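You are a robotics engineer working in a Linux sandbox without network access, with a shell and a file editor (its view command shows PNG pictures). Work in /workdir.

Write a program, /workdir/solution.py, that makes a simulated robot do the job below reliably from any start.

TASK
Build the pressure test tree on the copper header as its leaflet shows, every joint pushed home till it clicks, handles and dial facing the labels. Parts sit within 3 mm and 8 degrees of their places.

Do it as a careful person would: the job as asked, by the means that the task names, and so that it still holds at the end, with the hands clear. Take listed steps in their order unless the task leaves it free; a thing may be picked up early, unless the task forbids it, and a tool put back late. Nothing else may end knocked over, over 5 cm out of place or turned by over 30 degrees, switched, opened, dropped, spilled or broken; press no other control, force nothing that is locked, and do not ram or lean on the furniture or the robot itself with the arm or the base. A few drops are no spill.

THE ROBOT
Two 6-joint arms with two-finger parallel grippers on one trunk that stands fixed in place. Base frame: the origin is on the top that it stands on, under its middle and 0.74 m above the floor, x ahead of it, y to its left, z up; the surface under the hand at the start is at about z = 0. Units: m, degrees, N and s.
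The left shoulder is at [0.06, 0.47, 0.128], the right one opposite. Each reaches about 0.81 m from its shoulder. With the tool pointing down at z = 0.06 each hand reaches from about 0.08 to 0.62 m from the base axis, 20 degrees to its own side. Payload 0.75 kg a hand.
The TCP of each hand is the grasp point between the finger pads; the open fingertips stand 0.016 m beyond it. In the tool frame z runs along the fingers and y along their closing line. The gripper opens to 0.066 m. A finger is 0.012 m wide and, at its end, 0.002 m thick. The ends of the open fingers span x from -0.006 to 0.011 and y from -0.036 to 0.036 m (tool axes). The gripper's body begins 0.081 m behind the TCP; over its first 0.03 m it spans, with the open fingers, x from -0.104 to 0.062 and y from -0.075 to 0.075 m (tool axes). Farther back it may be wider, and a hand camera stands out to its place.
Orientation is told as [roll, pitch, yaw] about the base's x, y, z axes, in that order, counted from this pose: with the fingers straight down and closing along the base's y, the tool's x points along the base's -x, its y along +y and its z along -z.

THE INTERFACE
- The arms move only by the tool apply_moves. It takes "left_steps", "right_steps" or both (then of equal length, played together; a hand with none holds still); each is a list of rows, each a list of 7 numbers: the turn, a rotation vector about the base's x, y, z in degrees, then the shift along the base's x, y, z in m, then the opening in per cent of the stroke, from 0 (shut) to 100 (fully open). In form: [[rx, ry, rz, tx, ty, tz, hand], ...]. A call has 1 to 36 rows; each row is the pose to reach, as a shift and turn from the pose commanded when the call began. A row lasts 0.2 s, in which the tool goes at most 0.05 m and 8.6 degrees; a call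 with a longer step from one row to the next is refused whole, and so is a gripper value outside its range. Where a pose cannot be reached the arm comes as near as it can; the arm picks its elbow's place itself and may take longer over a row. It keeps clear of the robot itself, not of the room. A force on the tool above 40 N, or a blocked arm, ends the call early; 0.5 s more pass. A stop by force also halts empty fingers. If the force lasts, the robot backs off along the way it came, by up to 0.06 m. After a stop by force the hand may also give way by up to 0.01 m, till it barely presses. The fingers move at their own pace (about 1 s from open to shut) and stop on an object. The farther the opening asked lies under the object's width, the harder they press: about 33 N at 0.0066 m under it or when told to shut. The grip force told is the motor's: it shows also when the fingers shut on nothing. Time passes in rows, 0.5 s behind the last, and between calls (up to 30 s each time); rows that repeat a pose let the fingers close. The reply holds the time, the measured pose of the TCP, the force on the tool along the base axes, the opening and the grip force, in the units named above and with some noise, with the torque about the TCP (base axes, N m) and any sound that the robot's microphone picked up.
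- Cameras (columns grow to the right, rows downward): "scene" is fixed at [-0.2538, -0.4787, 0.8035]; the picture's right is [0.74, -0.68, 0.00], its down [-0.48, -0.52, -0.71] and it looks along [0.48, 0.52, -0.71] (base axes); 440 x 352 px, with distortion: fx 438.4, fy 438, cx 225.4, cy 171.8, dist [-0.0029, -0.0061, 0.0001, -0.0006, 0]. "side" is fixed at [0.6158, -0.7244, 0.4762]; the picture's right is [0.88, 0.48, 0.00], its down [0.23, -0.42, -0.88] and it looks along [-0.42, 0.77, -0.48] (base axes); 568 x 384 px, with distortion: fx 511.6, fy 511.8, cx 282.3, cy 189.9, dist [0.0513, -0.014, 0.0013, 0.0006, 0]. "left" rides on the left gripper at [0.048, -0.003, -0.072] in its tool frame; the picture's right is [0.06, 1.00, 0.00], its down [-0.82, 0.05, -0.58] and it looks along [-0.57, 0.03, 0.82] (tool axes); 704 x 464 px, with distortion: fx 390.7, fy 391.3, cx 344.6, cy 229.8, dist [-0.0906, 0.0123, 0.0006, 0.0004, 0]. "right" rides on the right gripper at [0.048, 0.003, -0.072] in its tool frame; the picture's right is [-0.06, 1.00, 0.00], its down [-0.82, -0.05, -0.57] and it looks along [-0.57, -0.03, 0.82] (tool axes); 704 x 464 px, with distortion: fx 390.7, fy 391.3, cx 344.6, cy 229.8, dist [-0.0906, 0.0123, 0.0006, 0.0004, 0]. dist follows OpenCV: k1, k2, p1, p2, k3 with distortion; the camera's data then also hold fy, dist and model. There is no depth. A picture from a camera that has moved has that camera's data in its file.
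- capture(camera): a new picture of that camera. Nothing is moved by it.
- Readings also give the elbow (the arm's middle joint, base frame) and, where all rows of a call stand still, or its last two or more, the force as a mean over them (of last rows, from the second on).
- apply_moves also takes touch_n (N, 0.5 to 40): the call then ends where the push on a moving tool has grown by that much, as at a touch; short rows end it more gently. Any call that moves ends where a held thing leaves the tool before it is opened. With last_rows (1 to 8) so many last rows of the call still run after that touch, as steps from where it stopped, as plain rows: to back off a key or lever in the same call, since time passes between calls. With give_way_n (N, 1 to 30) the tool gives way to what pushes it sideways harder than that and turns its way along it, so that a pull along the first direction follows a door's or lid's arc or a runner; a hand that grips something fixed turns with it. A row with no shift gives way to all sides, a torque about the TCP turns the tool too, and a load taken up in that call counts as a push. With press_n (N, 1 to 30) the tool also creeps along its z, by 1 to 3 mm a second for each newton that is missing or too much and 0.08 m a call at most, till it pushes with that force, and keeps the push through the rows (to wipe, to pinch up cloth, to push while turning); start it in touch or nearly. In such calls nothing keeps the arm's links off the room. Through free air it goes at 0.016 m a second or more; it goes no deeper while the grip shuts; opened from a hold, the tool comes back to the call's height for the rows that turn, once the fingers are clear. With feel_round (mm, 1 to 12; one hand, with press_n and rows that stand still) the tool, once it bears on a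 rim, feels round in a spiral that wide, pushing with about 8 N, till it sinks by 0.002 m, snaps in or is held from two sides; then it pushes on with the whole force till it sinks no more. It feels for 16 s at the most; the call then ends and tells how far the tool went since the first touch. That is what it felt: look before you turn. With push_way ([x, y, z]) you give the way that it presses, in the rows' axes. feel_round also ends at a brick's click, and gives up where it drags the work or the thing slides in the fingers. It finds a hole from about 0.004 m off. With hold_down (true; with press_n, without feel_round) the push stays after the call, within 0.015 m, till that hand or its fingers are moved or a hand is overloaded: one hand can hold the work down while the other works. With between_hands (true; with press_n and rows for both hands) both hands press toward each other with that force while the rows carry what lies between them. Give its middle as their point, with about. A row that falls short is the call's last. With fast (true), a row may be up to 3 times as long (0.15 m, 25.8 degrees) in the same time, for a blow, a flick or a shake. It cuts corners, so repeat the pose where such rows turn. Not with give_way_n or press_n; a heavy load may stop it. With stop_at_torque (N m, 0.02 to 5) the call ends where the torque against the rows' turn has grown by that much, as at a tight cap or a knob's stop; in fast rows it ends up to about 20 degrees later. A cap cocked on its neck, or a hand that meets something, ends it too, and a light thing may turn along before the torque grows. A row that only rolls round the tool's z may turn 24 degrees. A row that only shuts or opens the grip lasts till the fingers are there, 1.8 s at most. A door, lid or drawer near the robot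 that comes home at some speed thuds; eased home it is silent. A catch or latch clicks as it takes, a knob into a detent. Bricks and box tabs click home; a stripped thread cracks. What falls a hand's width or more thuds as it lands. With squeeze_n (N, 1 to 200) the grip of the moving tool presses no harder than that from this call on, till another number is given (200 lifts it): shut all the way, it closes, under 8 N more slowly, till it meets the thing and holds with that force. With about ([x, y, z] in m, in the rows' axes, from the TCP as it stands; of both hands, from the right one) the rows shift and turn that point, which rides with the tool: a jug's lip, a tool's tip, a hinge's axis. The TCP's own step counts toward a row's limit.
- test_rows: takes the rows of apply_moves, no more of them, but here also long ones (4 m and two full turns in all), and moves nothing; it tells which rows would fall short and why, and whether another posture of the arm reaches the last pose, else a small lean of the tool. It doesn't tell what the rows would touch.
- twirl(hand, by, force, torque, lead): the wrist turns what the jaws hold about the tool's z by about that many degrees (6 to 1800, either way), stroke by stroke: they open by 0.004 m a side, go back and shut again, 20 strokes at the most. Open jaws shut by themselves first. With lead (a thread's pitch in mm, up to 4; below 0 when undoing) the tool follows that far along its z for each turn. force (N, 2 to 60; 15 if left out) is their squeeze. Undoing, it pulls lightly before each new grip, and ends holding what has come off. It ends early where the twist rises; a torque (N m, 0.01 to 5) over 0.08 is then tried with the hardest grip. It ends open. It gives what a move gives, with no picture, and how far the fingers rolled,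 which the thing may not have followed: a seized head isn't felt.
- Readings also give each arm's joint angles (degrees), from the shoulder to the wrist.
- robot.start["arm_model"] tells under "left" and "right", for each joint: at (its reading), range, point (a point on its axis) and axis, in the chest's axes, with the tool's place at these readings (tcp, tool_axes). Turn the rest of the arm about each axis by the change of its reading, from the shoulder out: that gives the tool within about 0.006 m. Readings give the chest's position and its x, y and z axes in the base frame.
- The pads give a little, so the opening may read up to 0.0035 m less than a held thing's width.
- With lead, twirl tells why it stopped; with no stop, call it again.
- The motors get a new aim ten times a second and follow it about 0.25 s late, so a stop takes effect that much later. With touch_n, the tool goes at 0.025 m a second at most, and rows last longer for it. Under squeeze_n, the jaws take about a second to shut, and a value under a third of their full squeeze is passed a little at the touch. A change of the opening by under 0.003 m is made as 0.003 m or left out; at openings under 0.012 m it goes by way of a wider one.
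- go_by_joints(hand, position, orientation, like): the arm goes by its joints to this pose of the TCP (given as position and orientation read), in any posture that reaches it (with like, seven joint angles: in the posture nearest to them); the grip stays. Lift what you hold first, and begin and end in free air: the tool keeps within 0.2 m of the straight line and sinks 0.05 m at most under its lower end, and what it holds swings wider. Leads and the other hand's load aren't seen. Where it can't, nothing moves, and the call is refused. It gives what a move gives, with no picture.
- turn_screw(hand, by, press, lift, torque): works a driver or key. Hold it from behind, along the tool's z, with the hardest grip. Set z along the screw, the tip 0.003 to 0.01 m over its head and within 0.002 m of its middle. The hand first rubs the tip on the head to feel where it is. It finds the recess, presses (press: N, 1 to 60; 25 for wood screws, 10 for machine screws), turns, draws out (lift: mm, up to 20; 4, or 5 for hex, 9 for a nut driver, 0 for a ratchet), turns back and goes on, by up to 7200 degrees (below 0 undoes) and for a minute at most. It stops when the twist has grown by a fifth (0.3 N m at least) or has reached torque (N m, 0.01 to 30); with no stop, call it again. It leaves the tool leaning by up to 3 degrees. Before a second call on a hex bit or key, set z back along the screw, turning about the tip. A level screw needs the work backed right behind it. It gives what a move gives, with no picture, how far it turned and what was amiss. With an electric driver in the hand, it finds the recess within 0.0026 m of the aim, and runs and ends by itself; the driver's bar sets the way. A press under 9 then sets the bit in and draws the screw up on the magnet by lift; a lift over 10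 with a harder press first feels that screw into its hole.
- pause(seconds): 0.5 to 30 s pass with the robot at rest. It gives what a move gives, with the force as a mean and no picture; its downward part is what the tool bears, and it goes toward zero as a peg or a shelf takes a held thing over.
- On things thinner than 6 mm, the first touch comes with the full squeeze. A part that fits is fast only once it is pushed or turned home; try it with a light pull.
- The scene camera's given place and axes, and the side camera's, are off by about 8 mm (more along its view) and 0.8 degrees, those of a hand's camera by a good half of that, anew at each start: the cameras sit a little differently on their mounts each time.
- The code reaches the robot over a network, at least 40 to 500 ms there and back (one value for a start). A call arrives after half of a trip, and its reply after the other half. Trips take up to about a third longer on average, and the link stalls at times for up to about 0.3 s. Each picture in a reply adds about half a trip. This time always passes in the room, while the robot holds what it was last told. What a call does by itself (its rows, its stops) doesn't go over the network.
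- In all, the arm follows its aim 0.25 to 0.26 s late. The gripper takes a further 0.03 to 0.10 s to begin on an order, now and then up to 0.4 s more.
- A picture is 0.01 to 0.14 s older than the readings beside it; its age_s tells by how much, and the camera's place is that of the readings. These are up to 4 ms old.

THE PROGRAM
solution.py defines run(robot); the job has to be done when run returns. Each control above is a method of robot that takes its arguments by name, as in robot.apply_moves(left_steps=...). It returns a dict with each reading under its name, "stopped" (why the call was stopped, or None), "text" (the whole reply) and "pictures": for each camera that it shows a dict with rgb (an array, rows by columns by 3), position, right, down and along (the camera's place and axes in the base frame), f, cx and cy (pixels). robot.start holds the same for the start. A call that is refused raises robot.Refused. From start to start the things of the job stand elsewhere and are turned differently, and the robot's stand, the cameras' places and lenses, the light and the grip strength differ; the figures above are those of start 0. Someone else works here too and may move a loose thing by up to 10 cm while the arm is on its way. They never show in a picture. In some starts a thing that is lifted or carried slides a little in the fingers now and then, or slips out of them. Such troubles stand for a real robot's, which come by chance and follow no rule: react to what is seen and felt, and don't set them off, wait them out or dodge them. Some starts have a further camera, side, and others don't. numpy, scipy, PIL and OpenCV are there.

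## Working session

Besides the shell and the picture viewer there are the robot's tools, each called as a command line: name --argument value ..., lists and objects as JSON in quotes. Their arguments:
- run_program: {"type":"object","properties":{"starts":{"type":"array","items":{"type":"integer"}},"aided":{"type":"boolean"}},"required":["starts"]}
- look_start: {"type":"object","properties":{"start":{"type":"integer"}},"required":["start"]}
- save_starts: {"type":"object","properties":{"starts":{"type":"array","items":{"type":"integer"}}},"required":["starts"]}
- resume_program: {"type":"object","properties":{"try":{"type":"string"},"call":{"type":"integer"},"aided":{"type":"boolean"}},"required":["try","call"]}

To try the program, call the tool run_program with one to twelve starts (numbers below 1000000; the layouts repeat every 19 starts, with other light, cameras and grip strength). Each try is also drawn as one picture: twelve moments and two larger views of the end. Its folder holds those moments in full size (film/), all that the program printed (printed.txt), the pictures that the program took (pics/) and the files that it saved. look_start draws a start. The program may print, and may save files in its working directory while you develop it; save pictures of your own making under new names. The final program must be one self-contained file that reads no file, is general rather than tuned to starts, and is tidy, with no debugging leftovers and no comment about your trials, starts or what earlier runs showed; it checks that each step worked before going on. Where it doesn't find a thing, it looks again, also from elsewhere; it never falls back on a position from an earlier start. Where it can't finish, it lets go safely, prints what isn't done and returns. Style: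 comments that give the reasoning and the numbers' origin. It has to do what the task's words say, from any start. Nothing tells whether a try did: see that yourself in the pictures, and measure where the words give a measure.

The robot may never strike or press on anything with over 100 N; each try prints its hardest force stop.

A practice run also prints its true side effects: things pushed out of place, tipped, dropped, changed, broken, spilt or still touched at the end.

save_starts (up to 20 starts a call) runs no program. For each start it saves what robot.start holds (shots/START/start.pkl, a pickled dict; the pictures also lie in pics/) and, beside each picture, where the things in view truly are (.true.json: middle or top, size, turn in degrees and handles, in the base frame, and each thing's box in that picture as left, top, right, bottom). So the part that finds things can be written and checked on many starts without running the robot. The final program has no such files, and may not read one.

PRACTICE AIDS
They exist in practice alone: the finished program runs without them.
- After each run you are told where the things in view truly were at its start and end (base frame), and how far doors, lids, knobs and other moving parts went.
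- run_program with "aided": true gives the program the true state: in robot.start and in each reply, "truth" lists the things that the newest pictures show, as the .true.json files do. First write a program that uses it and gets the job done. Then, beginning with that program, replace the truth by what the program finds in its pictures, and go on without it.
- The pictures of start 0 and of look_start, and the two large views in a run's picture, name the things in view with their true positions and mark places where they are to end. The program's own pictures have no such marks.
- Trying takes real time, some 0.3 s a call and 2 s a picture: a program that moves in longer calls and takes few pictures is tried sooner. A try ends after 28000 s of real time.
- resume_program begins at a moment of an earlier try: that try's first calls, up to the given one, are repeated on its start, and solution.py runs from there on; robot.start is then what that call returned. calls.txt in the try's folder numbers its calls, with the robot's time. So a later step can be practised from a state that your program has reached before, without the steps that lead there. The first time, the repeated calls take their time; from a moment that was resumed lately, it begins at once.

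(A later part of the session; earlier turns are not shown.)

```bash
cd /workdir; cat dev/src/40_arm.py dev/src/65_plan.py
```

```text
# ------------------------------------------------------------------------------------------------------------- arms

STROKE = 66 * MM
EMPTY = 5 * MM                                      # the thinnest hold on any part is 9.7 mm wide
FINGERTIP = np.array([4, 0, 16]) * MM               # the middle of the shut fingers' end, in the tool's axes
STIFFNESS = np.array([45, 240, 180, 40, 55, 12])    # N m / rad of the joints, from the force read against deflection


class Stuck(Exception):
    """The job cannot go on."""


class Link:
    """The robot, its latest readings, and whether the joint at hand has been heard to click."""

    def __init__(self, robot):
        self.robot, self.readings, self.clicked = robot, robot.start, False

    def call(self, control, **arguments):
        self.readings = getattr(self.robot, control)(**arguments)
        self.clicked |= any(sound in str(self.readings.get("heard")) for sound in ("snap", "click"))
        return self.readings["stopped"]


def camera_pose(picture):
    pose = shift(*picture["position"])
    pose[:3, :3] = Rotation.from_matrix(np.transpose([picture[a] for a in ("right", "down", "along")])).as_matrix()
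    return pose


class Arm:
    """Joints are always told as they read. Tool poses are true ones: the calibrated offsets lie between the two."""

    def __init__(self, link, hand):
        self.link, self.hand = link, hand
        picture = link.readings["pictures"][hand]
        self.lens = Lens(picture)
        self.told_mount = self.seen_mount = self.mount = inv(self.read_pose) @ camera_pose(picture)
        self.offsets = np.zeros(6)
        self.asked_opening = self.opening
        self.blind = None
        self.woods = []                             # the bench's tone in each of its pictures

    def reading(self, name):
        return np.array(self.link.readings[f"{self.hand}_{name}"], dtype=float)

    @property
    def read_pose(self):
        pose = shift(*self.reading("position"))
        pose[:3, :3] = Rotation.from_euler("xyz", self.reading("orientation") * DEG).as_matrix()
        return pose @ FINGERS_DOWN

    @property
    def joints(self):
        return backward(self.hand, self.read_pose)

    @property
    def tool(self):
        return self.tool_at(self.joints)

    @property
    def opening(self):
        return float(self.reading("opening"))

    @property
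    def holding(self):
        return self.asked_opening == 0 and self.opening > EMPTY

    @property
    def load(self):
        """The upward force on the tool."""
        return self.reading("wrist_force")[Z]

    def tool_at(self, joints):
        return forward(self.hand, joints + self.offsets)[0]

    def joints_for(self, tool):
        return backward(self.hand, tool) - self.offsets

    def look(self, close=True):
        picture = self.link.robot.capture(camera=self.hand)["pictures"][self.hand]
        joints = backward(self.hand, camera_pose(picture) @ inv(self.told_mount))
        return View(self, picture, joints, self.opening, close)

    def mind_fingers(self, view):
        """Notes which pixels the open fingers hide, with a border."""
        self.blind = cv2.dilate(view.hidden([]).astype("u1"), np.ones((15, 15), "u1")) > 0

    def in_sight(self, seen):
        """Whether points in the camera's axes are well inside its picture and not behind the open fingers."""
        pixels = self.lens.project(seen)
        index = np.clip(pixels, 0, self.lens.size - 1).astype(int) // 2
        return (seen[..., Z] > 0.04) & self.lens.shows(pixels, 20) & ~self.blind[index[..., 1], index[..., 0]]

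    def play(self, steps, **options):
        """Plays turns and shifts as rows; tells why the call was stopped, if it was."""
        percent = float(np.clip(100 * self.asked_opening / STROKE, 0, 100))
        rows = [[*map(float, np.r_[step[:3] / DEG, step[3:]]), percent] for step in steps]
        stopped = self.link.call("apply_moves", **{f"{self.hand}_steps": rows}, **options)
        if stopped and "left the tool" in stopped:  # the opening shows the loss only once the fingers have shut
            self.link.call("pause", seconds=1)
        elif "out of reach" in self.link.readings["text"]:      # this ends a call too, but is not told as a stop
            return "out of reach"
        return stopped

    def ramp(self, step, **options):
        """One straight step, in rows of 15 mm and 5 degrees at most, and a row in which the arm catches up."""
        n = min(2 + int(max(norm(step[:3]) / (5 * DEG), norm(step[3:]) / (15 * MM))), 35)
        return self.play(np.outer(np.r_[1:n + 1, n] / n, step), **options)

    def set_opening(self, opening):
        if opening != self.asked_opening or abs(self.opening - opening) > 3 * MM:
            self.asked_opening = opening
            self.play(np.zeros((1, 6)))

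    def way_to(self, tool):
        """Steps are counted from the pose read, not the one commanded: the arm's sag then drops out."""
        return travel(self.read_pose, forward(self.hand, self.joints_for(tool))[0])

    def follow(self, path, pace):
        """Runs along closely spaced joint values, in rows of at most pace (m) and 6 degrees; tells whether it arrived."""
        poses = forward(self.hand, path)[0]
        steps = travel(poses[:-1], poses[1:])
        rows = np.r_[0, np.cumsum(np.max([norm(steps[:, :3], axis=1) / (6 * DEG), norm(steps[:, 3:], axis=1) / pace,
                                          abs(np.diff(path, axis=0)).max(1) / (9 * DEG)], 0))]
        marks = np.linspace(0, rows[-1], int(rows[-1]) + 2)
        poses = forward(self.hand, np.stack([np.interp(marks, rows, joint) for joint in path.T], 1))[0]
        for k in range(0, len(poses) - 1, 36):
            stretch = poses[k + 1:k + 37]
            stopped = self.play(travel(poses[k], stretch))
            astray = travel(stretch[-1], self.read_pose)
            if stopped or norm(astray[:3]) > 6 * DEG or norm(astray[3:]) > 35 * MM:     # more than any change of sag
                return False
        return True

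    def close_in(self, tool, way, stations, tries=5, watch=True):
        """Comes to a pose along a direction, by stops at these distances before it (mm), correcting at each.

        The shoulder has 1.3 degrees of friction play, so the tool is never sent back the way it came. Each move also
        scatters by about 1 mm, so only part of a small sideways error is taken out at a time.
        """
        for distance in [*stations, *[0] * tries]:
            step = self.way_to(shift(*(-distance * MM * way)) @ tool)
            ahead = step[3:] @ way
            step[3:] -= ahead * way
            if distance == 0 and ahead < 1.2 * MM:
                return None
            if norm(step[3:]) < 3 * MM:
                step *= 0.7
            step[3:] += max(ahead, 0) * way
            stopped = self.ramp(step)
            if stopped:
                return stopped
            if watch and self.reading("wrist_force") @ way < -12:
                return "touch"
        return None

    def step_for(self, force, point):
        """The step of the command that lets the soft joints bear this force at a point without the tool moving."""
        joints = self.joints
        slopes = travel(forward(self.hand, joints)[0], forward(self.hand, joints + 1e-6 * np.eye(6))[0]) / 1e-6
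        return -(slopes @ np.r_[np.cross(point - self.tool[:3, 3], force), force] / STIFFNESS) @ slopes

    def push_down(self, spot, axis, extra):
        """Pushes down with a spot of the tool, 3 N harder at each step, and tells whether something clicked.

        Pushed by a plain downward command, the soft arm also pushes sideways, and a joint then binds and takes twice
        the force. So each step is reckoned through the joints' stiffness, and steers the spot onto the joint's axis.
        Calls end at a reading of 40 N, friction included; from just under that, a last step adds the extra force.
        """
        total = np.zeros(6)
        log = []  # DEV
        for _ in range(40):
            force, point = self.reading("wrist_force"), carry(self.tool, [spot])[0]
            last = force[Z] > 35
            step = self.step_for(np.r_[-0.35 * force[:2], 3 + last * extra], point)
            step[3:5] += np.clip(0.4 * (axis - point)[:2], -1.5 * MM, 1.5 * MM)
            stopped = self.play(np.outer([1, 1, 1] if last else [0.5, 1, 1], step))
            total = 0 * total if stopped else total + step      # after a stop the command is at the pose reached
            log.append([*self.reading("wrist_force").round(), *((carry(self.tool, [spot])[0] - axis) / MM).round(1)])  # DEV
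            if stopped or last or self.link.clicked:
                break
        note("pushed", self.link.clicked, " ".join("(%.0f %.0f %.0f|%.1f %.1f %.1f)" % tuple(row) for row in log[::-1][::2][:6][::-1]))
        self.ramp(-total)
        return self.link.clicked


# ------------------------------------------------------------------------------------------------------- clearances

def box_points(xs, ys, zs, step=19):
    return np.c_[tuple(grid(*(np.linspace(*span, 2 + int(np.ptp(span) / step)) for span in (xs, ys, zs))))] * MM


# The gripper's body in the tool's axes, from pictures that the other hand took: rails, motor, the two cameras with
# their struts. Wrist and arm are balls.
BODY = np.concatenate([box_points((-22, 22), (-75, 75), (-104, -68), 23), box_points((-38, 30), (-22, 22), (-135, -84), 35),
                       box_points((-106, -58), (-21, 21), (-137, -92), 27), box_points((40, 62), (-11, 11), (-94, -72), 23),
                       np.array([[-115, -21, -124], [-115, 21, -124]]) * MM])
WRIST_RADIUS = 38 * MM


def finger_points(opening):
    z = np.array([16, 11, 5, -2, -10, -20, -32, -45, -60])[:, None, None, None]
    depth = 16 - z
    x = -0.9 - 0.365 * depth + np.array([0, 0.5, 1])[:, None, None] * (9.9 + 0.563 * depth + 7 * (z < -40))
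    y = opening / MM / 2 + np.concatenate([0.1 * depth, np.minimum(1.9 + 0.43 * depth, 29)], -2)
    return np.stack(np.broadcast_arrays(x, y * np.array([-1, 1]), z), -1).reshape(-1, 3) * MM


# Columns of a table of clearances, with the least that will do for a hand at work and what is ample. Fingers may
# nudge a loose part. The body keeps above all that may lie flat on the bench unseen.
TIPS_BENCH, TIPS_FIXED, TIPS_LOOSE, BODY_BENCH, BODY_THINGS, LOAD, SLACK = range(7)
LEAST = np.array([2 * MM, 1 * MM, -4 * MM, 38 * MM, 9 * MM, 6 * MM, 3 * DEG])
AMPLE = np.array([5 * MM, 7 * MM, 5 * MM, 55 * MM, 30 * MM, 20 * MM, 16 * DEG])


def slack(joints):
    return np.minimum(joints - JOINT_RANGE[0], JOINT_RANGE[1] - joints).min(-1)


def clearances(arm, joints, opening, things, load=None):
    """For each row of joints, how far fingers, body and load (points in the tool's axes) keep from the things.

    things: shape, pose, whether it is loose, and a margin to keep from it.
    """
    tool, elbow = forward(arm.hand, joints + arm.offsets)
    wrist = tool[:, :3, 3] - HAND * tool[:, :3, Z]
    balls = [wrist + 0.04 * tool[:, :3, Z], *(wrist + share * (elbow - wrist) for share in (0, 0.15, 0.3, 0.5, 0.75, 1))]
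    groups = [(carry(tool, finger_points(opening)), 0, TIPS_FIXED, TIPS_BENCH), (carry(tool, BODY), 0, BODY_THINGS, BODY_BENCH),
              (np.stack(balls, 1), WRIST_RADIUS, BODY_THINGS, BODY_BENCH)]
    if load is not None:
        groups.append((carry(tool, load), 0, LOAD, LOAD))
    table = np.ones((len(joints), len(LEAST)))
    table[:, SLACK] = slack(joints)
    for points, radius, column, bench in groups:
        table[:, bench] = np.minimum(table[:, bench], points[..., Z].min(1) - radius)
        low, high = points.min(1) - radius, points.max(1) + radius
        for shape, pose, loose, margin in things:
            bounds = carry(pose, shape.bounds)
            near = np.flatnonzero(((low < bounds.max(0) + margin + 0.035) & (high > bounds.min(0) - margin - 0.035)).all(1))
            if len(near):
                local = (points[near].reshape(-1, 3) - pose[:3, 3]) @ pose[:3, :3]
                distance = shape.distance(local).reshape(len(near), -1).min(1) - radius - margin
                into = TIPS_LOOSE if loose and column == TIPS_FIXED else column
                table[near, into] = np.minimum(table[near, into], distance)
    return table


def strain(table):
    """0 where all clearances are ample, 1 more for each that is at its least, and infinite beyond that."""
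    want = np.maximum(AMPLE - table, 0) / (AMPLE - LEAST)
    return np.where((want > 1).any(-1), np.inf, (want ** 2).sum(-1))


def find_path(arm, goal, things, load, random):
    """Closely spaced joint values from where the arm is to the goal, or None.

    The way leads over three stops, at which the shoulder may have lifted the arm and the wrist may turn early or late.
    It should widen its clearance from that of its two ends to 30 mm. Where none does, the best is bent by chance
    till it does, or at least keeps what the ends have.
    """
    def judge(stops):
        stops = [start, *np.clip(stops, *JOINT_RANGE), goal]
        path = np.concatenate([np.linspace(a, b, 2 + int(abs(b - a).max() / (1.5 * DEG))) for a, b in zip(stops, stops[1:])])
        table = clearances(arm, path, arm.opening, things, load)
        table[:, BODY_BENCH] -= 25 * MM
        spare_reach = (UPPER_ARM + FOREARM) * (1 - np.cos((path[:, 2] - CRANK) / 2))
        room = np.minimum(table[:, :SLACK].min(1), spare_reach)
        gone = np.r_[0, np.cumsum(norm(np.diff(arm.tool_at(path)[:, :3, 3], axis=0), axis=1))]
        wanted = np.minimum(np.minimum(room[0] + 0.2 * gone, room[-1] + 0.2 * (gone[-1] - gone)), 30 * MM) - 3 * MM
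        lack = np.maximum(wanted - room, 0)
        return lack.max() and lack.max() + lack.mean() + 0.005 * gone[-1], stops[1:-1], path, room

    start, lift, best = arm.joints, np.eye(6)[1] * DEG, (np.inf,)
    middles = [(start + goal) / 2, np.r_[start[:3], goal[3:]], np.r_[goal[:3], start[3:]]]
    ways = [[start - a * lift, middle - (a + b) / 2 * lift, goal - b * lift]
            for middle in middles for a, b in sorted(product((0, 7, 15, 28), repeat=2), key=sum)]
    for k in range(450):
        stops = ways[k] if k < len(ways) else best[1] + random.normal(0, 12 * DEG, (3, 6)) * (random.random((3, 6)) < 0.25)
        best = min(best, judge(stops), key=first)
        lack, _, path, room = best
        if not lack or k > 150 and room.min() > min(room[0], room[-1], 18 * MM) - 4 * MM:
            return path
    return None


# --------------------------------------------------------------------------------------------------------- planning

STAND_OFF = 60 * MM                                 # a hand comes and goes this far along its fingers
LIFT = 45 * MM                                      # a part is lifted this far, which also clears its socket by 25 mm
SIGHT_LINE = np.array([-0.5, 0, 0.866])             # from the camera to the pads, in the tool's axes
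GRIP_SPOT = 3 * MM                                  # the middle of the pads lies at this x in the tool


def flattened(pose):
    """A gauge that seems to lie nearly flat does so: its bright bezel blends with the bench, which feigns a lean."""
    up, middle = pose[:3, X] * np.sign(pose[Z, X]), carry(pose, [UP * GAUGE.middle])[0]
    if up[Z] < np.cos(12 * DEG) or middle[Z] > 16 * MM:
        return pose
    return nudge(shift(*middle[:2], 11 * MM), np.r_[np.cross(up, UP), 0, 0, 0]) @ shift(*-middle) @ pose


def grasps(part, pose, leans):
    """Tool poses in the part's frame, with width, opening and dislike. At no lean the tool points down the axis."""
    found, down = [], np.arctan2(-pose[Z, Y], -pose[Z, X])
    for height, width, dislike, *headings in part.kind.holds:
        heading, lean, flip, depth, spare = grid(headings[0] if headings else down + around(15), np.multiply(leans, DEG),
                                                 (0, 1), np.array([5, 9, 13]) * MM, np.array([8, 15]) * MM)
        tool = shift(z=height * MM) @ pointing(heading, lean, flip) @ shift(-GRIP_SPOT, 0, depth - FINGERTIP[Z])
        # Shallow grips may squeeze a round part out, and tight openings may land on it. Held along its axis, a part
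        # touches only the very tips and can rock between them. Seen end on, it hides how it leans.
        dislike = (dislike + 0.6 * ((13 * MM - depth) / (8 * MM)) ** 2 + 0.9 * (spare < 10 * MM) + 0.3 * np.cos(lean) ** 2
                   + 0.6 * (tool[:, Z, :3] @ SIGHT_LINE) ** 4)
        found.append((tool, np.full(len(tool), width * MM), np.minimum(width * MM + spare, STROKE), dislike))
    return [np.concatenate(column) for column in zip(*found)]


def fits_fingers(part, tools, widths, openings):
    """Whether the fingers can come, and shut though 2 mm astray, without meeting a handle, shoulder or the like."""
    skin, fits = carry(inv(tools), part.shape.skin), np.ones(len(tools), bool)
    astray = np.array([[2, 0, -2], [-2, 0, -2]]) * MM
    coming = np.outer([0, 12, 24, 36], UP) * MM
    for values, shifts, least in ((widths, astray, -1.4 * MM), (openings, coming, 2.5 * MM)):
        for value in np.unique(values):
            points = skin[values == value][:, None] + shifts[:, None]
            distance = finger_shape(round(value / MM, 1)).distance(points.reshape(-1, 3))
            fits[values == value] &= distance.reshape(len(points), -1).min(1) > least
    return fits & (skin[..., Z].min(1) > BODY[:, Z].max() + 8 * MM)


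def with_ways(tools, back=STAND_OFF, lift=LIFT):
    """Each tool pose, followed by those on the way back along the fingers and on the way up."""
    return np.stack([tools, tools @ shift(z=-back / 4), tools @ shift(z=-back), shift(z=lift) @ tools], 1)


def joint_strain(arm, tools):
    """The strain that the joints' ranges alone put on each row of tool poses; a wrist must not flip within a row."""
    joints = arm.joints_for(tools)
    table = np.tile(AMPLE, (len(tools), 1))
    table[:, SLACK] = np.where(abs(np.diff(joints, axis=1)).max((1, 2)) < 45 * DEG, slack(joints).min(1), 0)
    return strain(table)


def room_strain(arm, tools, openings, things):
    """The strain that the bench and the things add to that."""
    joints, openings = arm.joints_for(tools), np.broadcast_to(openings, len(tools))
    table = np.zeros((len(tools), len(LEAST)))
    for opening in np.unique(openings):
        rows = clearances(arm, joints[openings == opening].reshape(-1, 6), opening, things)
        table[openings == opening] = rows.reshape(-1, tools.shape[1], len(LEAST)).min(1)
    table[:, SLACK] = AMPLE[SLACK]
    return strain(table)


def cheapest(costs, more, most=3000):
    """The least total, and its index, of known costs and further ones that are slow to reckon."""
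    order = np.argsort(costs)[:min(most, np.isfinite(costs).sum())]
    best = np.inf, None
    for batch in np.array_split(order, len(order) // 100 + 1):
        if not len(batch) or costs[batch[0]] > best[0] - 0.05:
            break
        totals = costs[batch] + more(batch)
        if totals.min() < best[0]:
            best = totals.min(), batch[totals.argmin()]
    return best


def shun(part, tools):
    """An added cost for tool poses like those that have failed, so that something else gets tried."""
    steps = [travel(tool, tools) / np.repeat([30 * DEG, 15 * MM], 3) for tool in part.missed]
    return sum(1.5 * np.exp(-(step ** 2).sum(1)) for step in steps)


def seat_choices(part, place):
    """Poses of a part in its socket, and their dislike: a keyed part that is set in askew must be turned later."""
    yaws = around(15)
    return shift(z=part.kind.play) @ place @ turn(Z, yaws), part.kind.keyed * (yaws != 0) * (1.2 + abs(yaws) / np.pi)


class Pick:
    def __init__(self, arm, cost, pose, grasp, width, opening):
        self.arm, self.cost, self.pose, self.grasp, self.width, self.opening = arm, cost, pose, grasp, width, opening


def possible_picks(arm, part, pose, leans, things):
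    """The grasps with which the arm can take the part where it is, with width, opening and cost."""
    tools, widths, openings, costs = grasps(part, pose, leans)
    pointing_down = -(pose @ tools)[:, Z, Z]
    costs = costs + shun(part, pose @ tools) + np.where(pointing_down > (-0.1 if abs(pose[Z, Z]) > 0.7 else 0.4), 0, np.inf)
    for test in (lambda i: joint_strain(arm, with_ways(pose @ tools[i])),
                 lambda i: np.where(carry(pose @ tools[i], [FINGERTIP])[:, 0, Z] > LEAST[TIPS_BENCH], 0, np.inf),
                 lambda i: room_strain(arm, with_ways(pose @ tools[i])[:, :2], openings[i], things),
                 lambda i: np.where(fits_fingers(part, tools[i], widths[i], openings[i]), 0, np.inf)):
        left = np.flatnonzero(np.isfinite(costs))
        for batch in np.array_split(left, len(left) // 400 + 1) if len(left) else ():
            costs[batch] += test(batch)
    left = np.argsort(costs)[:min(np.isfinite(costs).sum(), 600)]
    return tools[left], widths[left], openings[left], costs[left]


def plan_pick(arm, part, pose, place, things):
    """The best pick from which the part can go straight into its place, and the best of any; each may be None."""
    direct, any_pick = [], []
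    for told in [pose, pose @ part.kind.end_for_end] if part.either_end and pose[Z, Z] < 0.9 else [pose]:
        tools, widths, openings, costs = possible_picks(arm, part, told, range(0, 181, 15), things)
        if not len(costs):
            continue
        best = (costs + 2 * (1 + (told @ tools)[:, Z, Z])).argmin()     # upright tools can lay it down most freely
        any_pick.append(Pick(arm, costs[best], told, tools[best], widths[best], openings[best]))
        seats, dislikes = seat_choices(part, place)
        i, j = grid(np.arange(len(tools)), np.arange(len(seats)))
        ways = with_ways(seats[j] @ tools[i])
        cost, k = cheapest(costs[i] + dislikes[j] + joint_strain(arm, ways),
                           lambda k: room_strain(arm, ways[k], openings[i[k]], things))
        if k is not None:
            direct.append(Pick(arm, cost, told, tools[i[k]], widths[i[k]], openings[i[k]]))
    return best_of(direct), best_of(any_pick)


def best_of(picks):
    return min(filter(None, picks), key=lambda pick: pick.cost, default=None)


def plan_seat(arm, part, held, opening, place, things):
    """The best pose in its socket for a part that lies so in the hand, or None."""
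    seats, dislikes = seat_choices(part, place)
    ways = with_ways(seats @ inv(held))
    swing = abs(arm.joints_for(ways[:, -1]) - arm.joints).max(1)
    _, k = cheapest(dislikes + 0.15 * swing + joint_strain(arm, ways), lambda k: room_strain(arm, ways[k], opening, things))
    return None if k is None else seats[k]


def plan_twist(arm, part, pose, angle, things):
    """The best pick for turning a seated part by the angle or a share of it, and the angle that it allows."""
    tools, widths, openings, costs = possible_picks(arm, part, pose, (0, 10, 20, 30, 45, 60), things)
    if not len(costs):
        return None, 0
    angles = np.array([angle * share for share in (1, 0.75, 0.5, 0.3)] + [(angle - 2 * np.pi * np.sign(angle)) * share
                                                                          for share in (1, 0.7, 0.5)])
    angles = angles[(abs(angles) < 200 * DEG) & (abs(wrap(angle - angles)) < abs(angle))]
    i, j = grid(np.arange(len(tools)), np.arange(len(angles)))
    arc = pose @ turn(Z, np.outer(angles[j], np.linspace(0, 1, 9))) @ tools[i, None]
    ways = np.concatenate([arc, arc[:, -1:] @ shift(z=-STAND_OFF)], 1)
    rest = abs(wrap(angle - angles))
    cost, k = cheapest(costs[i] + (2 * (rest > DEG) + rest + 0.1 * abs(angles))[j] + joint_strain(arm, ways),
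                       lambda k: room_strain(arm, ways[k], openings[i[k]], things))
    if k is None:
        return None, 0
    return Pick(arm, cost, pose, tools[i[k]], widths[i[k]], openings[i[k]]), angles[j[k]]


def plan_touch(arm, part, point, stroke, things):
    """The cost of the best pose from which the shut fingertips, set on a point, can make a stroke; and that pose."""
    heading, lean, roll = grid(around(30), np.array([0, 8, 16, 24, 32, 45]) * DEG, around(30))
    tools = shift(*point) @ pointing(heading, lean) @ turn(Z, roll) @ shift(*-FINGERTIP)
    ways = with_ways(tools)
    ways[:, 1] = shift(*stroke) @ tools
    costs = (lean / (25 * DEG)) ** 2 + 0.1 * abs(arm.joints_for(tools)[:, 5]) + shun(part, tools) + joint_strain(arm, ways)
    cost, k = cheapest(costs, lambda k: room_strain(arm, ways[k], 0, things))
    return cost, None if k is None else tools[k]


def rest_choices(arm, part, held, opening, things, random):
    """Poses on free spots of the bench in which the arm can let the part go: a mixed lot, the easier ones first."""
    spots = BENCH[(BENCH[:, X] > 0.1) & (BENCH[:, X] < 0.47)][::3]
    room = np.min([shape.distance(carry(inv(pose), spots * [1, 1, 0] + [0, 0, 10 * MM])) - margin
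                   for shape, pose, _, margin in things], 0)
    spots = spots[room > 62 * MM]
    rests = np.array([rest for rests in part.kind.rests if rests is not STANDING for rest in rests])
    if not part.kind.keyed:
        rests = rests @ turn(Z, around(20))
    rests = rests[np.argsort((rests @ inv(held))[:, Z, Z])[:1]]
    tips = carry(rests @ inv(held), finger_points(opening))[..., Z].min()
    spot, yaw = grid(np.arange(len(spots)), around(30))
    poses = shift(*spots[spot, :2].T, max(2 * MM, 3 * MM - tips)) @ turn(Z, yaw) @ rests
    ways = with_ways(poses @ inv(held))
    costs = joint_strain(arm, ways) + 3 * norm(spots[spot] - arm.tool[:3, 3], axis=1) + random.random(len(ways))
    order = np.argsort(costs)[:min(np.isfinite(costs).sum(), 600)]
    if not len(order):
        return poses[order]
    costs = costs[order] + room_strain(arm, ways[order], opening, things)
    return poses[order[np.argsort(costs)[:np.isfinite(costs).sum()]]]
```

```bash
cd /workdir; cat dev/src/30_vision.py dev/src/50_calibrate.py; cat dev/devrun.py; cat tmp/ed.py tmp/p1.py tmp/b2.py
```

```text
# ----------------------------------------------------------------------------------------------------------- vision

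# Each material's tone beside the bench's, which takes out a camera's cast and exposure: mean and spread, measured
# on pixels inside fitted outlines, with the spreads widened by about a quarter.
COLOURS = np.array([
    [[0.05, -0.02, 0.00], [0.16, 0.05, 0.30]],      # WOOD
    [[0.95, -0.41, -0.22], [0.32, 0.13, 0.25]],     # BRASS
    [[0.90, 0.16, -0.15], [0.28, 0.08, 0.22]],      # COPPER
    [[0.90, 0.93, 0.00], [0.33, 0.28, 0.30]],       # RED
    [[-1.35, 0.03, -0.22], [0.40, 0.14, 0.38]],     # BLUE
    [[-0.35, 0.00, 0.02], [0.15, 0.05, 0.32]],      # WHITE
    [[-0.62, -1.20, -0.27], [0.25, 0.25, 0.30]],    # GREEN
    [[-0.30, 0.03, -1.15], [0.20, 0.06, 0.32]],     # BLACK
    [[1.00, -0.12, -1.00], [0.55, 0.30, 0.32]],     # BORE
], dtype="f4")
PLAIN_WOOD = np.array([0.62, -0.01, 5.13], dtype="f4")
ALIKE = np.eye(len(COLOURS), dtype=bool)            # pairs of materials with no edge to be seen between them
ALIKE[BORE, [BLACK, BRASS, COPPER]] = ALIKE[[BLACK, BRASS, COPPER], BORE] = True


def tone(light):
    """Warmth, tint and brightness, as logarithms. Light that has bounced off wood changes the first, not the second."""
    red, green, blue = np.moveaxis(np.log(128 * light ** (1 / 2.2) + 6), -1, 0)
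    return np.stack([red - blue, red - green + 0.75 * (blue - green), np.maximum(np.maximum(red, green), blue)], -1)


def cast(things, rays):
    """Depth, material and index of the first of the things (shape, pose in the camera) that each ray meets."""
    depth, material, who = np.full(len(rays), np.inf), np.full(len(rays), WOOD), np.full(len(rays), -1)
    for k, (shape, pose) in enumerate(things):
        t, found = shape.cast(-pose[:3, 3] @ pose[:3, :3], rays @ pose[:3, :3])
        nearer = t < depth
        depth[nearer], material[nearer], who[nearer] = t[nearer], found[nearer], k
    return depth, material, who


class Lens:
    def __init__(self, picture, shrink=1):
        self.size = np.array(picture["rgb"].shape[1::-1]) // shrink
        self.focal = np.array([picture["f"], picture.get("fy", picture["f"])]) / shrink
        self.centre = (np.array([picture["cx"], picture["cy"]]) + 0.5) / shrink - 0.5
        self.distortion = np.array(picture.get("dist", np.zeros(5)), dtype=float)

    def project(self, points):
        depth = np.maximum(points[..., 2], MM)
        x, y = points[..., 0] / depth, points[..., 1] / depth
        k1, k2, p1, p2, _ = self.distortion
        rr = np.minimum(x * x + y * y, 2)           # the polynomial folds back far outside the picture
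        scale = 1 + k1 * rr + k2 * rr * rr
        return np.stack([x * scale + 2 * p1 * x * y + p2 * (rr + 2 * x * x),
                         y * scale + p1 * (rr + 2 * y * y) + 2 * p2 * x * y], -1) * self.focal + self.centre

    def rays(self, pixels):
        plane = (np.asarray(pixels, dtype=float) - self.centre) / self.focal
        plane = cv2.undistortPoints(plane.reshape(-1, 1, 2), np.eye(3), self.distortion).reshape(-1, 2)
        rays = np.c_[plane, np.ones(len(plane))]
        return rays / norm(rays, axis=1, keepdims=True)

    def shows(self, pixels, border=0):
        return ((pixels >= border) & (pixels < self.size - 1 - border)).all(-1)


class View:
    """A picture from a hand's camera, with the joint readings and the opening that belong to it.

    A close one is taken at half size: in full detail, round metal mirrors its surroundings all along its outline.
    """

    def __init__(self, arm, picture, joints, opening, close=False):
        self.arm, self.lens, self.joints = arm, Lens(picture, 1 + close), joints
        self.fingers = finger_shape(round(2 * opening / MM) / 2)
        # Blur mixes light, not its gamma-coded value: only in linear light does a blurred edge stay in its place.
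        light = cv2.resize((picture["rgb"].astype("f4") / 128) ** 2.2, self.lens.size, interpolation=cv2.INTER_AREA)
        self.light = cv2.GaussianBlur(light, (0, 0), 0.7)
        tones = tone(self.light[::4, ::4]).reshape(-1, 3)
        wooden = (abs(tones - PLAIN_WOOD) < [0.3, 0.14, 0.9]).all(1)
        wood = np.median(tones[wooden], 0) if wooden.sum() > 200 else PLAIN_WOOD
        self.brightness = wood[2]
        arm.woods.append(wood)
        self.header = None                          # the header's pose in the camera, and how well that is known
        self.maps = None

    @cached_property
    def wood(self):
        """A camera's cast is the same in all its pictures, its exposure is not."""
        return np.r_[np.median(self.arm.woods, 0)[:2], self.brightness].astype("f4")

    @property
    def camera(self):
        return self.arm.tool_at(self.joints) @ self.arm.mount

    def staged(self, things):
        """The things in the camera's axes, and behind them in the list the fingers."""
        to_camera = inv(self.camera)
        return [(shape, to_camera @ pose) for shape, pose in things] + [(self.fingers, inv(self.arm.mount))]

    def shows(self, points, within=0.42):
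        """Whether points are near enough, in the picture and not behind the open fingers."""
        seen = carry(inv(self.camera), np.reshape(points, (-1, 3)))
        return (self.arm.in_sight(seen) & (norm(seen, axis=1) < within)).reshape(np.shape(points)[:-1])

    def sample(self, pixels):
        return cv2.remap(self.light, pixels.astype("f4"), None, cv2.INTER_LINEAR, borderMode=cv2.BORDER_REPLICATE)

    def chances(self, light):
        """How likely each material is for these colours. Heavy tails allow for glints and shadows."""
        off = ((tone(light) - self.wood)[..., None, :] - COLOURS[:, 0]) / COLOURS[:, 1]
        likelihood = (1 + (off * off).sum(-1) / 6) ** -4.5 / COLOURS[:, 1].prod(1)
        return likelihood / (likelihood.sum(-1, keepdims=True) + 0.02)

    def material_maps(self):
        """The chances for every second pixel, in 255ths, one map for each material."""
        if self.maps is None:
            self.maps = np.moveaxis(255 * self.chances(self.light[::2, ::2]), -1, 0).astype("u1", order="C")
        return self.maps

    def hidden(self, things):
        """Which of every second pixel show the fingers or any of the things, bare wood aside."""
        rows, columns = np.mgrid[0:self.lens.size[1]:4, 0:self.lens.size[0]:4]
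        material = cast(self.staged(things), self.lens.rays(np.c_[columns.ravel(), rows.ravel()]))[1]
        mask = cv2.dilate((material != WOOD).reshape(rows.shape).astype("u1"), np.ones((2, 2), "u1"))
        return cv2.resize(mask, tuple((self.lens.size + 1) // 2), interpolation=cv2.INTER_NEAREST) > 0

    def on_level(self, pixels, height):
        """Where the pixels' rays meet a level plane."""
        camera = self.camera
        rays = self.lens.rays(pixels) @ camera[:3, :3].T
        return camera[:3, 3] + rays * ((height - camera[2, 3]) / np.minimum(rays[:, 2], -1e-3))[:, None]

    def outline(self, staged):
        """Where the first staged thing shows an edge between materials that differ: its points, their pixels, the
        edge's normals in the picture, and the materials behind and before it."""
        shape, pose = staged[0]
        points, tangents = shape.edges(-pose[:3, 3] @ pose[:3, :3])
        seen = carry(pose, points)
        pixels = self.lens.project(seen)
        along = (self.lens.project(seen + 1e-4 * tangents @ pose[:3, :3].T) - pixels) / 1e-4
        length, focal = norm(along, axis=1), self.lens.focal[0]
        keep = (seen[:, 2] > 0.02) & self.lens.shows(pixels, 6) & (length * seen[:, 2] > 0.25 * focal)
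        points, pixels, distance = points[keep], pixels[keep], norm(seen[keep], axis=1)
        normals = along[keep, ::-1] * [-1, 1] / length[keep, None]
        if not len(points):
            return points, pixels, normals, np.zeros((2, 0), int)
        rays = self.lens.rays(np.concatenate([pixels + side * normals for side in (-1.6, 1.6, -0.25, 0.25)]))
        depth, material, who = (a.reshape(4, -1) for a in cast(staged, rays))
        # A quarter pixel inside its outline, a round piece of 13 mm radius is nearer by the root term.
        own = (who[2:] == 0) & (abs(depth[2:] - distance) < 2 * MM + np.sqrt(13 * MM * distance / focal))
        covered = (who[:2] != 0) & (depth[:2] < distance - 2 * MM)
        keep = (~ALIKE[material[0], material[1]] & (material[:2] == material[2:]).all(0)
                & own.any(0) & ~covered.any(0))
        return points[keep], pixels[keep], normals[keep], material[:2, keep]

    def edge_offsets(self, pixels, normals, materials, reach):
        """How far along each normal the picture changes from the one material to the other, and how surely."""
        steps = np.arange(-reach - 3, reach + 4.0)
        across = pixels[:, None] + steps[:, None] * normals[:, None]
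        sideways = (normals[:, ::-1] * [1, -1])[:, None]
        profile = sum(self.sample(across + side * sideways) for side in (-1.2, 0, 1.2)) / 3
        chances, each = self.chances(profile), np.arange(len(pixels))
        behind = chances[each, :, materials[0]] - chances[each, :, materials[1]]
        change = np.maximum(behind[:, :-6] + behind[:, 1:-5] - behind[:, 5:-1] - behind[:, 6:], 0) / 4
        colour = profile[:, 5:-1] - profile[:, 1:-5]
        colour /= norm(colour, axis=2, keepdims=True) + 1e-6
        slope = (profile[:, 2:] - profile[:, :-2]) / 2
        before, here, after = ((slope[:, j:slope.shape[1] - 4 + j] * colour).sum(-1) for j in (1, 2, 3))
        peak = (here >= before) & (here > after) & (here > 0)
        offsets = steps[3:-3] + np.clip((before - after) / np.minimum(before - 2 * here + after, -1e-9) / 2, -0.5, 0.5)
        score = peak * change * here / (abs(here) + 0.05 * profile[:, 3:-3].max(-1) + 1e-3)
        best = (score * np.exp(-0.5 * (offsets / reach) ** 2)).argmax(1)
        score = score[each, best]
        return offsets[each, best], np.minimum(score / 0.3, 1) * (score > 0.06)

    def colour_match(self, staged):
        """How well the picture shows the first staged thing's materials (0 to 1), and the share of it in sight."""
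        shape, pose = staged[0]
        corners = self.lens.project(carry(pose, np.concatenate(shape.points)))
        low, high = corners.min(0), corners.max(0)
        step = max(1, np.sqrt(np.prod(high - low) / 1200))
        pixels = np.c_[tuple(grid(np.arange(low[0], high[0], step), np.arange(low[1], high[1], step)))]
        shown = self.lens.shows(pixels)
        if shown.sum() < 20:
            return 0.0, 0.0
        rays = self.lens.rays(pixels)
        _, material, who = cast(staged, rays)
        shown &= who == 0
        if shown.sum() < 20:
            return 0.0, 0.0
        chances, material = self.chances(self.sample(pixels[shown][None])[0]), material[shown]
        means = [chances[material == m, m].mean() for m in set(material) - {WOOD, BORE}
                 if (material == m).sum() >= 6]
        match = np.exp(np.log(np.add(means, 1e-3)).mean()) if means else 0.0
        return match, shown.sum() / np.isfinite(cast(staged[:1], rays)[0]).sum()


def trust(pose, turns, shifts, height=0.0):
    """The weight of a guess of a pose, from its spreads about and along the parent's axes, at a height on its z."""
    to_parent = np.kron(np.eye(2), pose[:3, :3])
    to_parent[3:, :3] = pose[:3, :3] @ np.cross(np.eye(3), [0, 0, height]).T
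    spread = np.r_[np.broadcast_to(turns, 3), np.broadcast_to(shifts, 3)]
    return to_parent.T @ (to_parent / spread[:, None] ** 2)


def fit_outline(views, shape, guess, weight, others=(), reaches=(10, 7, 5, 3, 3), staging=None):
    """Moves a shape from its guessed pose till its outline lies on the pictures' edges, sought ever nearer (pixels).

    Gives the pose, the weight that the pictures lend it, the share of the outline that was found, and its length.
    """
    pose, known, found = guess, np.zeros((6, 6)), np.zeros(0)
    for reach in reaches:
        marks = []
        for view in views:
            staged = staging(pose) if staging else view.staged([(shape, pose), *others])
            points, pixels, normals, materials = view.outline(staged)
            if len(points) >= 8:
                offsets, sure = view.edge_offsets(pixels, normals, materials, reach)
                aims = (pixels * normals).sum(1) + offsets
                marks.append((view.lens, staged[0][1] @ inv(pose), points, normals, aims, sure))
        if not marks:
            return guess, np.zeros((6, 6)), 0.0, 0
        for scale in np.array([0.6, 0.4, 0.25, 0.2]) * reach:
            slopes, misses = [], []
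            for lens, to_camera, points, normals, aims, _ in marks:
                probes = carry(to_camera @ pose, points + 1e-6 * np.eye(4, 3, -1)[:, None])
                across = (lens.project(probes) * normals).sum(-1)
                pull = (across[1:] - across[0]).T / 1e-6
                slopes.append(np.c_[np.cross(points, pull), pull])
                misses.append(aims - across[0])
            slopes, misses = np.concatenate(slopes), np.concatenate(misses)
            sure = np.concatenate([mark[-1] for mark in marks])
            # Neighbouring points err together, so each counts a quarter; far misses hardly count at all.
            counts = 0.25 * sure / (1 + (misses / scale) ** 2) ** 2 / max(1, scale) ** 2
            known = slopes.T @ (slopes * counts[:, None])
            pose = nudge(pose, np.linalg.solve(known + weight, slopes.T @ (counts * misses) - weight @ gap(guess, pose)))
        found = sure * (abs(misses) < 1.5)
    return pose, known, found.mean(), len(found)


# ------------------------------------------------------------------------------------------------------ calibration

def fit_in_camera(view, shape, guess, turns, shifts, reaches):
    """Fits a pose in the camera's own axes, behind the fingers; this does not lean on the arm's readings."""
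    fingers = (view.fingers, inv(view.arm.mount))
    return fit_outline([view], shape, guess, trust(guess, turns, shifts), reaches=reaches,
                       staging=lambda pose: [(shape, pose), fingers])


def measure_mount(arm, views):
    """Finds the camera's true place on the hand from the fingers' outlines; tells whether both fingers were found.

    It may be off by 20 mm, which is more than one fit bridges, so fits begin at several places.
    """
    fingers, best = views[0].fingers, (0, None)
    for ahead, aside in product((0, -10, 10, -20, 20), (0, -8, 8)):
        guess = shift(aside * MM, 0, ahead * MM) @ inv(arm.told_mount)
        pose, _, found, _ = fit_outline(views, fingers, guess, trust(guess, 0.3 * DEG, 5 * MM),
                                        reaches=(40, 30, 20, 12, 8, 5, 3, 3), staging=lambda pose: [(fingers, pose)])
        best = max(best, (found, pose), key=first)
        if found > 0.6:
            break
    if best[0] > 0.5:
        arm.seen_mount = arm.mount = inv(best[1])
        arm.mind_fingers(views[0])
    return best[0] > 0.5


def patches(view, material):
    mask = cv2.morphologyEx((view.material_maps()[material] > 127).astype("u1"), cv2.MORPH_CLOSE, np.ones((5, 5), "u1"))
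    _, _, stats, middles = cv2.connectedComponentsWithStats(mask)
    return 2 * middles[1:][stats[1:, cv2.CC_STAT_AREA] >= 25]


def sight_header(view, expected=None):
    """Measures the header in a picture, starting from its expected pose or from a red and a blue label."""
    guesses, to_camera = [], inv(view.camera)
    if expected is not None:
        guesses.append((to_camera @ expected, 2 * DEG, 8 * MM, (10, 8, 5, 3, 3)))
    elif len(patches(view, RED)) and len(patches(view, BLUE)):
        labels = (view.on_level(patches(view, colour), LABEL_MIDDLE[1] * MM) for colour in (RED, BLUE))
        for red, blue in product(*labels):
            if abs(norm(red - blue) - SOCKET_SPACING * MM) < 20 * MM:
                pose = (shift(*(red + blue)[:2] / 2) @ turn(Z, np.arctan2(*(red - blue)[1::-1]) - np.pi / 2)
                        @ shift(-LABEL_MIDDLE[0] * MM, -SOCKET_SPACING / 2 * MM))
                guesses.append((to_camera @ pose, 3.5 * DEG, 15 * MM, (16, 12, 10, 8, 5, 3, 3)))
    view.header, most = None, 200                   # outline points that must be found
    for guess in guesses:
        pose, known, found, length = fit_in_camera(view, HEADER, *guess)
        if found > 0.5 and found * length > most:
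            view.header, most = (pose, known), found * length


def calibrate(arms, views):
    """Finds each arm's joint offsets and camera mount, and the one level header that all pictures show.

    Constant offsets explain the pose error to 0.3 mm. Gives the header's pose and the views that agree with it.
    """
    views = [view for view in views if view.header]
    seen = np.array([view.header[0] for view in views])
    floor = np.diag([0.06 * DEG] * 3 + [0.2 * MM] * 3) ** 2
    whiten = np.array([np.linalg.cholesky(inv(inv(view.header[1] + np.eye(6)) + floor)).T for view in views])
    joints = np.array([view.joints for view in views])
    own = [np.array([view.arm is arm for view in views]) for arm in arms]

    def misses(x):
        cameras, beliefs = np.zeros_like(seen), []
        for arm, mine, (offsets, twist) in zip(arms, own, x[3:].reshape(-1, 2, 6)):
            arm.offsets, arm.mount = offsets, nudge(arm.seen_mount, twist)
            cameras[mine] = arm.tool_at(joints[mine]) @ arm.mount
            beliefs += [offsets / (2.5 * DEG), gap(inv(arm.seen_mount), inv(arm.mount)) / np.repeat([0.25 * DEG, 0.5 * MM], 3)]
        header = shift(*x[:2]) @ turn(Z, x[2])
        return np.r_[(whiten @ gap(seen, inv(cameras) @ header)[..., None]).ravel(), np.concatenate(beliefs)]

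    rough = np.array([view.camera for view in views]) @ seen
    x = np.r_[np.median(rough[:, :2, 3], 0), np.angle((rough[:, X, X] + 1j * rough[:, Y, X]).sum()),
              np.concatenate([np.r_[arm.offsets, np.zeros(6)] for arm in arms])]
    x = least_squares(misses, x, x_scale=0.01, loss="soft_l1", max_nfev=40).x
    agree = norm(misses(x)[:6 * len(views)].reshape(-1, 6), axis=1) < 10
    return shift(*x[:2]) @ turn(Z, x[2]), [view for view, good in zip(views, agree) if good]


"dev helpers: logging wrapper and replay"
import sys,pickle,time,numpy as np
from rec import Rec,load
import tree
from tree import *
np.set_printoptions(precision=2,suppress=True,linewidth=170)
def short(n): return n.replace(' push-fit','').replace(' riser','').replace('hammer ','').replace('test gauge','gauge').replace('air fill ','').replace('pressure test tree ','')
def dump(job,views,name='state.pkl'):
    pickle.dump(dict(arms=[(a.offsets,a.mount,a.seen_mount,a.told_mount) for a in job.arms],header=job.header,fixtures={k:v[1] for k,v in job.fixtures.items()},parts=[(p.pose,p.seated,p.home) for p in job.parts],n=len(views)),open(name,'wb'))
def _fmt(w):
    if isinstance(w,np.ndarray) and w.shape==(6,) and abs(w).max()<3.2: w=w/np.repeat([DEG,MM],3)
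    if isinstance(w,np.ndarray): return '['+' '.join(f'{x:.1f}' for x in w.ravel())+']'
    return f'{w:.2f}' if isinstance(w,(float,np.floating)) else str(w)
def note(*w): print(*map(_fmt,w),flush=True)
tree.note=note
class Still:
    def __init__(s,start): s.start=start
def restore(job,run):
    st=pickle.load(open(f'/workdir/runs/{run}/state.pkl','rb'))
    for a,v in zip(job.arms,st['arms']): a.offsets,a.mount,a.seen_mount,a.told_mount=v
    job.header=st['header'];job.fixtures['header']=(HEADER,job.header);job.doubt=0
    return st
def offline(run,limit=None):
    L=load('/workdir/runs/'+run);job=Job(Still(L[0][2]));st=restore(job,run);views=[];last=L[0][2]
    for n,k,r in L[1:]:
        if 'left_position' in r: last=r
        if n=='capture' and k['camera'] in HANDS and len(views)<(limit or st['n']+2):
            a=job.arms[HANDS.index(k['camera'])];p=r['pictures'][a.hand]
            views.append(View(a,p,backward(a.hand,camera_pose(p)@inv(a.told_mount)),last[a.hand+'_opening']));views[-1].rgb=p['rgb']
    for a,v in zip(job.arms,views[:2]): a.blind=cv2.dilate(v.hidden([]).astype('u1'),np.ones((15,15),'u1'))>0
    return job,views[2:],{short(t['name']):t for t in L[0][2].get('truth',[])}
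def draw(view,things,ks=None,S=1,im=None):
    import cv2
    im=cv2.resize(view.rgb[:,:,::-1].copy(),None,fx=S,fy=S,interpolation=cv2.INTER_CUBIC) if im is None else im;S=S*view.rgb.shape[1]/view.lens.size[0]
    for k in range(len(things)) if ks is None else ks:
        P,uv,n,m=view.outline(view.staged([things[k]]+things[:k]+things[k+1:]))
        if not len(P): continue
        off,sc=view.edge_offsets(uv,n,m,3)
        for u,o,c in zip(uv,off,sc): cv2.circle(im,tuple(np.round(((u+.5)*S-.5)*16).astype(int)),12,(0,255,0) if c>0 and abs(o)<1.5 else (255,0,255),-1,cv2.LINE_AA,4)
    return im
# ---- checkpoints for resume_program
_G={id(v):k for k,v in vars(tree).items() if isinstance(v,(Shape,Kind))}
class _P(pickle.Pickler):
    def persistent_id(s,o): return _G.get(id(o)) or ('robot' if isinstance(o,Rec) else None)
def checkpoint(job,tag):
    n=job.link.robot.n;_P(open(f'ck_{n}.pkl','wb')).dump(job);print(f'== {tag}: call {n} t={job.link.readings["time_s"]:.0f} cpu={time.process_time():.0f}',flush=True)
def fresh(job):
    for p,q in zip(job.parts,parts_in_order()):
        p.shape,p.probes=q.shape,q.probes
        for k,v in vars(q).items(): p.__dict__.setdefault(k,v)
def resume(robot,run,n):
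    r=Rec(robot,n)
    class U(pickle.Unpickler):
        def persistent_load(s,k): return r if k=='robot' else getattr(tree,k)
    job=U(open(f'/workdir/runs/{run}/ck_{n}.pkl','rb')).load()
    if 'left_position' in robot.start: job.link.readings=robot.start
    fresh(job)
    return job
def true_now(job,name):
    t=job.link.robot.truth.get(name);return t and (t['centre'],t['yaw'],t['tilt'])
def devloop(robot,frm=None,upto=9):
    for m in ('bring','twist','press','search','drag'):
        def w(f,m=m):
            def g(s,part,*a):
                checkpoint(s,f'{m} {part.name}');f(s,part,*a);print('   truth',true_now(s,part.name),'seated',part.seated,'home',part.home)
            return g
        setattr(Job,m,w(getattr(Job,m)))
    if frm: job=resume(robot,*frm)
    else: job=Job(Rec(robot))
    try:
        if not frm: job.prepare();checkpoint(job,'prepared');print('header',job.header[:2,3]/MM,'missing',[p.name for p in job.parts if p.pose is None])
        if not any(p.home for p in job.parts):
            for p in job.parts: job.set_aside(p)
        for p in job.parts[:upto]: job.fit(p)
    except Stuck as e: print('STUCK',e)
    for a in job.arms: job.let_go(a)
    checkpoint(job,'end');print('home',[p.home for p in job.parts])
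# ---- offline work on a checkpoint and the pictures taken after it
def at(run,n,frm=None,to=10**6,close=False):
    class U(pickle.Unpickler):
        def persistent_load(s,k): return None if k=='robot' else getattr(tree,k)
    job=U(open(f'/workdir/runs/{run}/ck_{n}.pkl','rb')).load();views=[];last=None;truth={};fresh(job)
    L=load('/workdir/runs/'+run);n0=L[0][1].get('n',0)
    for i,(name,k,r) in enumerate(L):
        if i+n0>to: break
        if 'left_position' in r: last=r
        truth.update({short(t['name']):t for t in r.get('truth') or []})
        if name=='capture' and i+n0>(n if frm is None else frm) and k['camera'] in HANDS:
            a=job.arms[HANDS.index(k['camera'])];p=r['pictures'][a.hand]
            views.append(View(a,p,backward(a.hand,camera_pose(p)@inv(a.told_mount)),last[a.hand+"_opening"],close));views[-1].rgb=p["rgb"];views[-1].call=i+n0
    return job,views,truth
def quiet(robot,*a,**k):
    "full log to log.txt, short summary to stdout"
    import contextlib,re,traceback
    with open('log.txt','w') as f,contextlib.redirect_stdout(f):
        try: devloop(robot,*a,**k)
        except Exception: traceback.print_exc(file=f)
    s=open('log.txt').read()
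    c=lambda w:len(re.findall(w,s))
    print(' '.join(f'{n}:{c(w)}' for n,w in dict(bring='== bring',search='== search',laid='\nlaid',drag='== drag',twist='== twist',press='== press',felt='felt',rev='reversed',slip='left the tool',nopush='pushed False',touched='touched').items() if c(w)))
    for l in s.split('\n'):
        if re.search('STUCK|THINK|blocked|limit at|Traceback|Error|missing ..[a-z]|out of reach',l): print(l.strip()[:110])
    print(c('home True'),'home')
def sub(f,a,b,n=1):
    p='/workdir/dev/src/'+f;s=open(p).read();assert s.count(a)>=1,(f,a);open(p,'w').write(s.replace(a,b,n))
import sys; sys.path.insert(0,'/workdir/dev');sys.path.insert(0,'/workdir/tmp')
from devrun import *
from mont import mont
run,a,b=sys.argv[1],int(sys.argv[2]),int(sys.argv[3]);name=sys.argv[4] if len(sys.argv)>4 else None
L=load('/workdir/runs/'+run);n0=L[0][1].get('n',0);ims=[];lab=[]
for i,(n,k,r) in enumerate(L):
    i+=n0
    if a<=i<=b:
        if n=='capture':
            ims.append(r['pictures'][k['camera']]['rgb'][:,:,::-1].copy());lab.append(str(i))
            if name: print(i,[(t['centre'],t.get('yaw'),t.get('tilt')) for t in r.get('truth') or [] if short(t['name'])==name])
c=int(sys.argv[5]) if len(sys.argv)>5 else 3
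cv2.imwrite('tmp/m.png',mont(ims,c,min(1,1500/704/c),lab))
import sys; sys.path.insert(0,'/workdir/dev');sys.path.insert(0,'/workdir/tmp')
from devrun import *
run,a,b=sys.argv[1],int(sys.argv[2]),int(sys.argv[3])
L=load('/workdir/runs/'+run);n0=L[0][1].get('n',0)
for n in range(a,b+1):
    name,k,r=L[n-n0]
    hs=[h for h in HANDS if h+'_steps' in k]
    if not hs: print(n,name,k);continue
    h=hs[0];rows=np.array(k[h+'_steps']);l=rows[-1]*[1,1,1,1e3,1e3,1e3,1]
    print(n,h[0],len(rows),l.round(1),'->',np.round(np.array(r[h+'_position'])*1e3,1),r[h+'_orientation'],'F',r[h+'_wrist_force'],r[h+'_wrist_torque'],'q',r[h+'_joint angles'],r[h+'_opening'],(r['stopped'] or '')[:70],[x[:100] for x in r['text'].split('\n') if 'reach' in x or 'short' in x], {a:b for a,b in k.items() if 'steps' not in a} or '')
```

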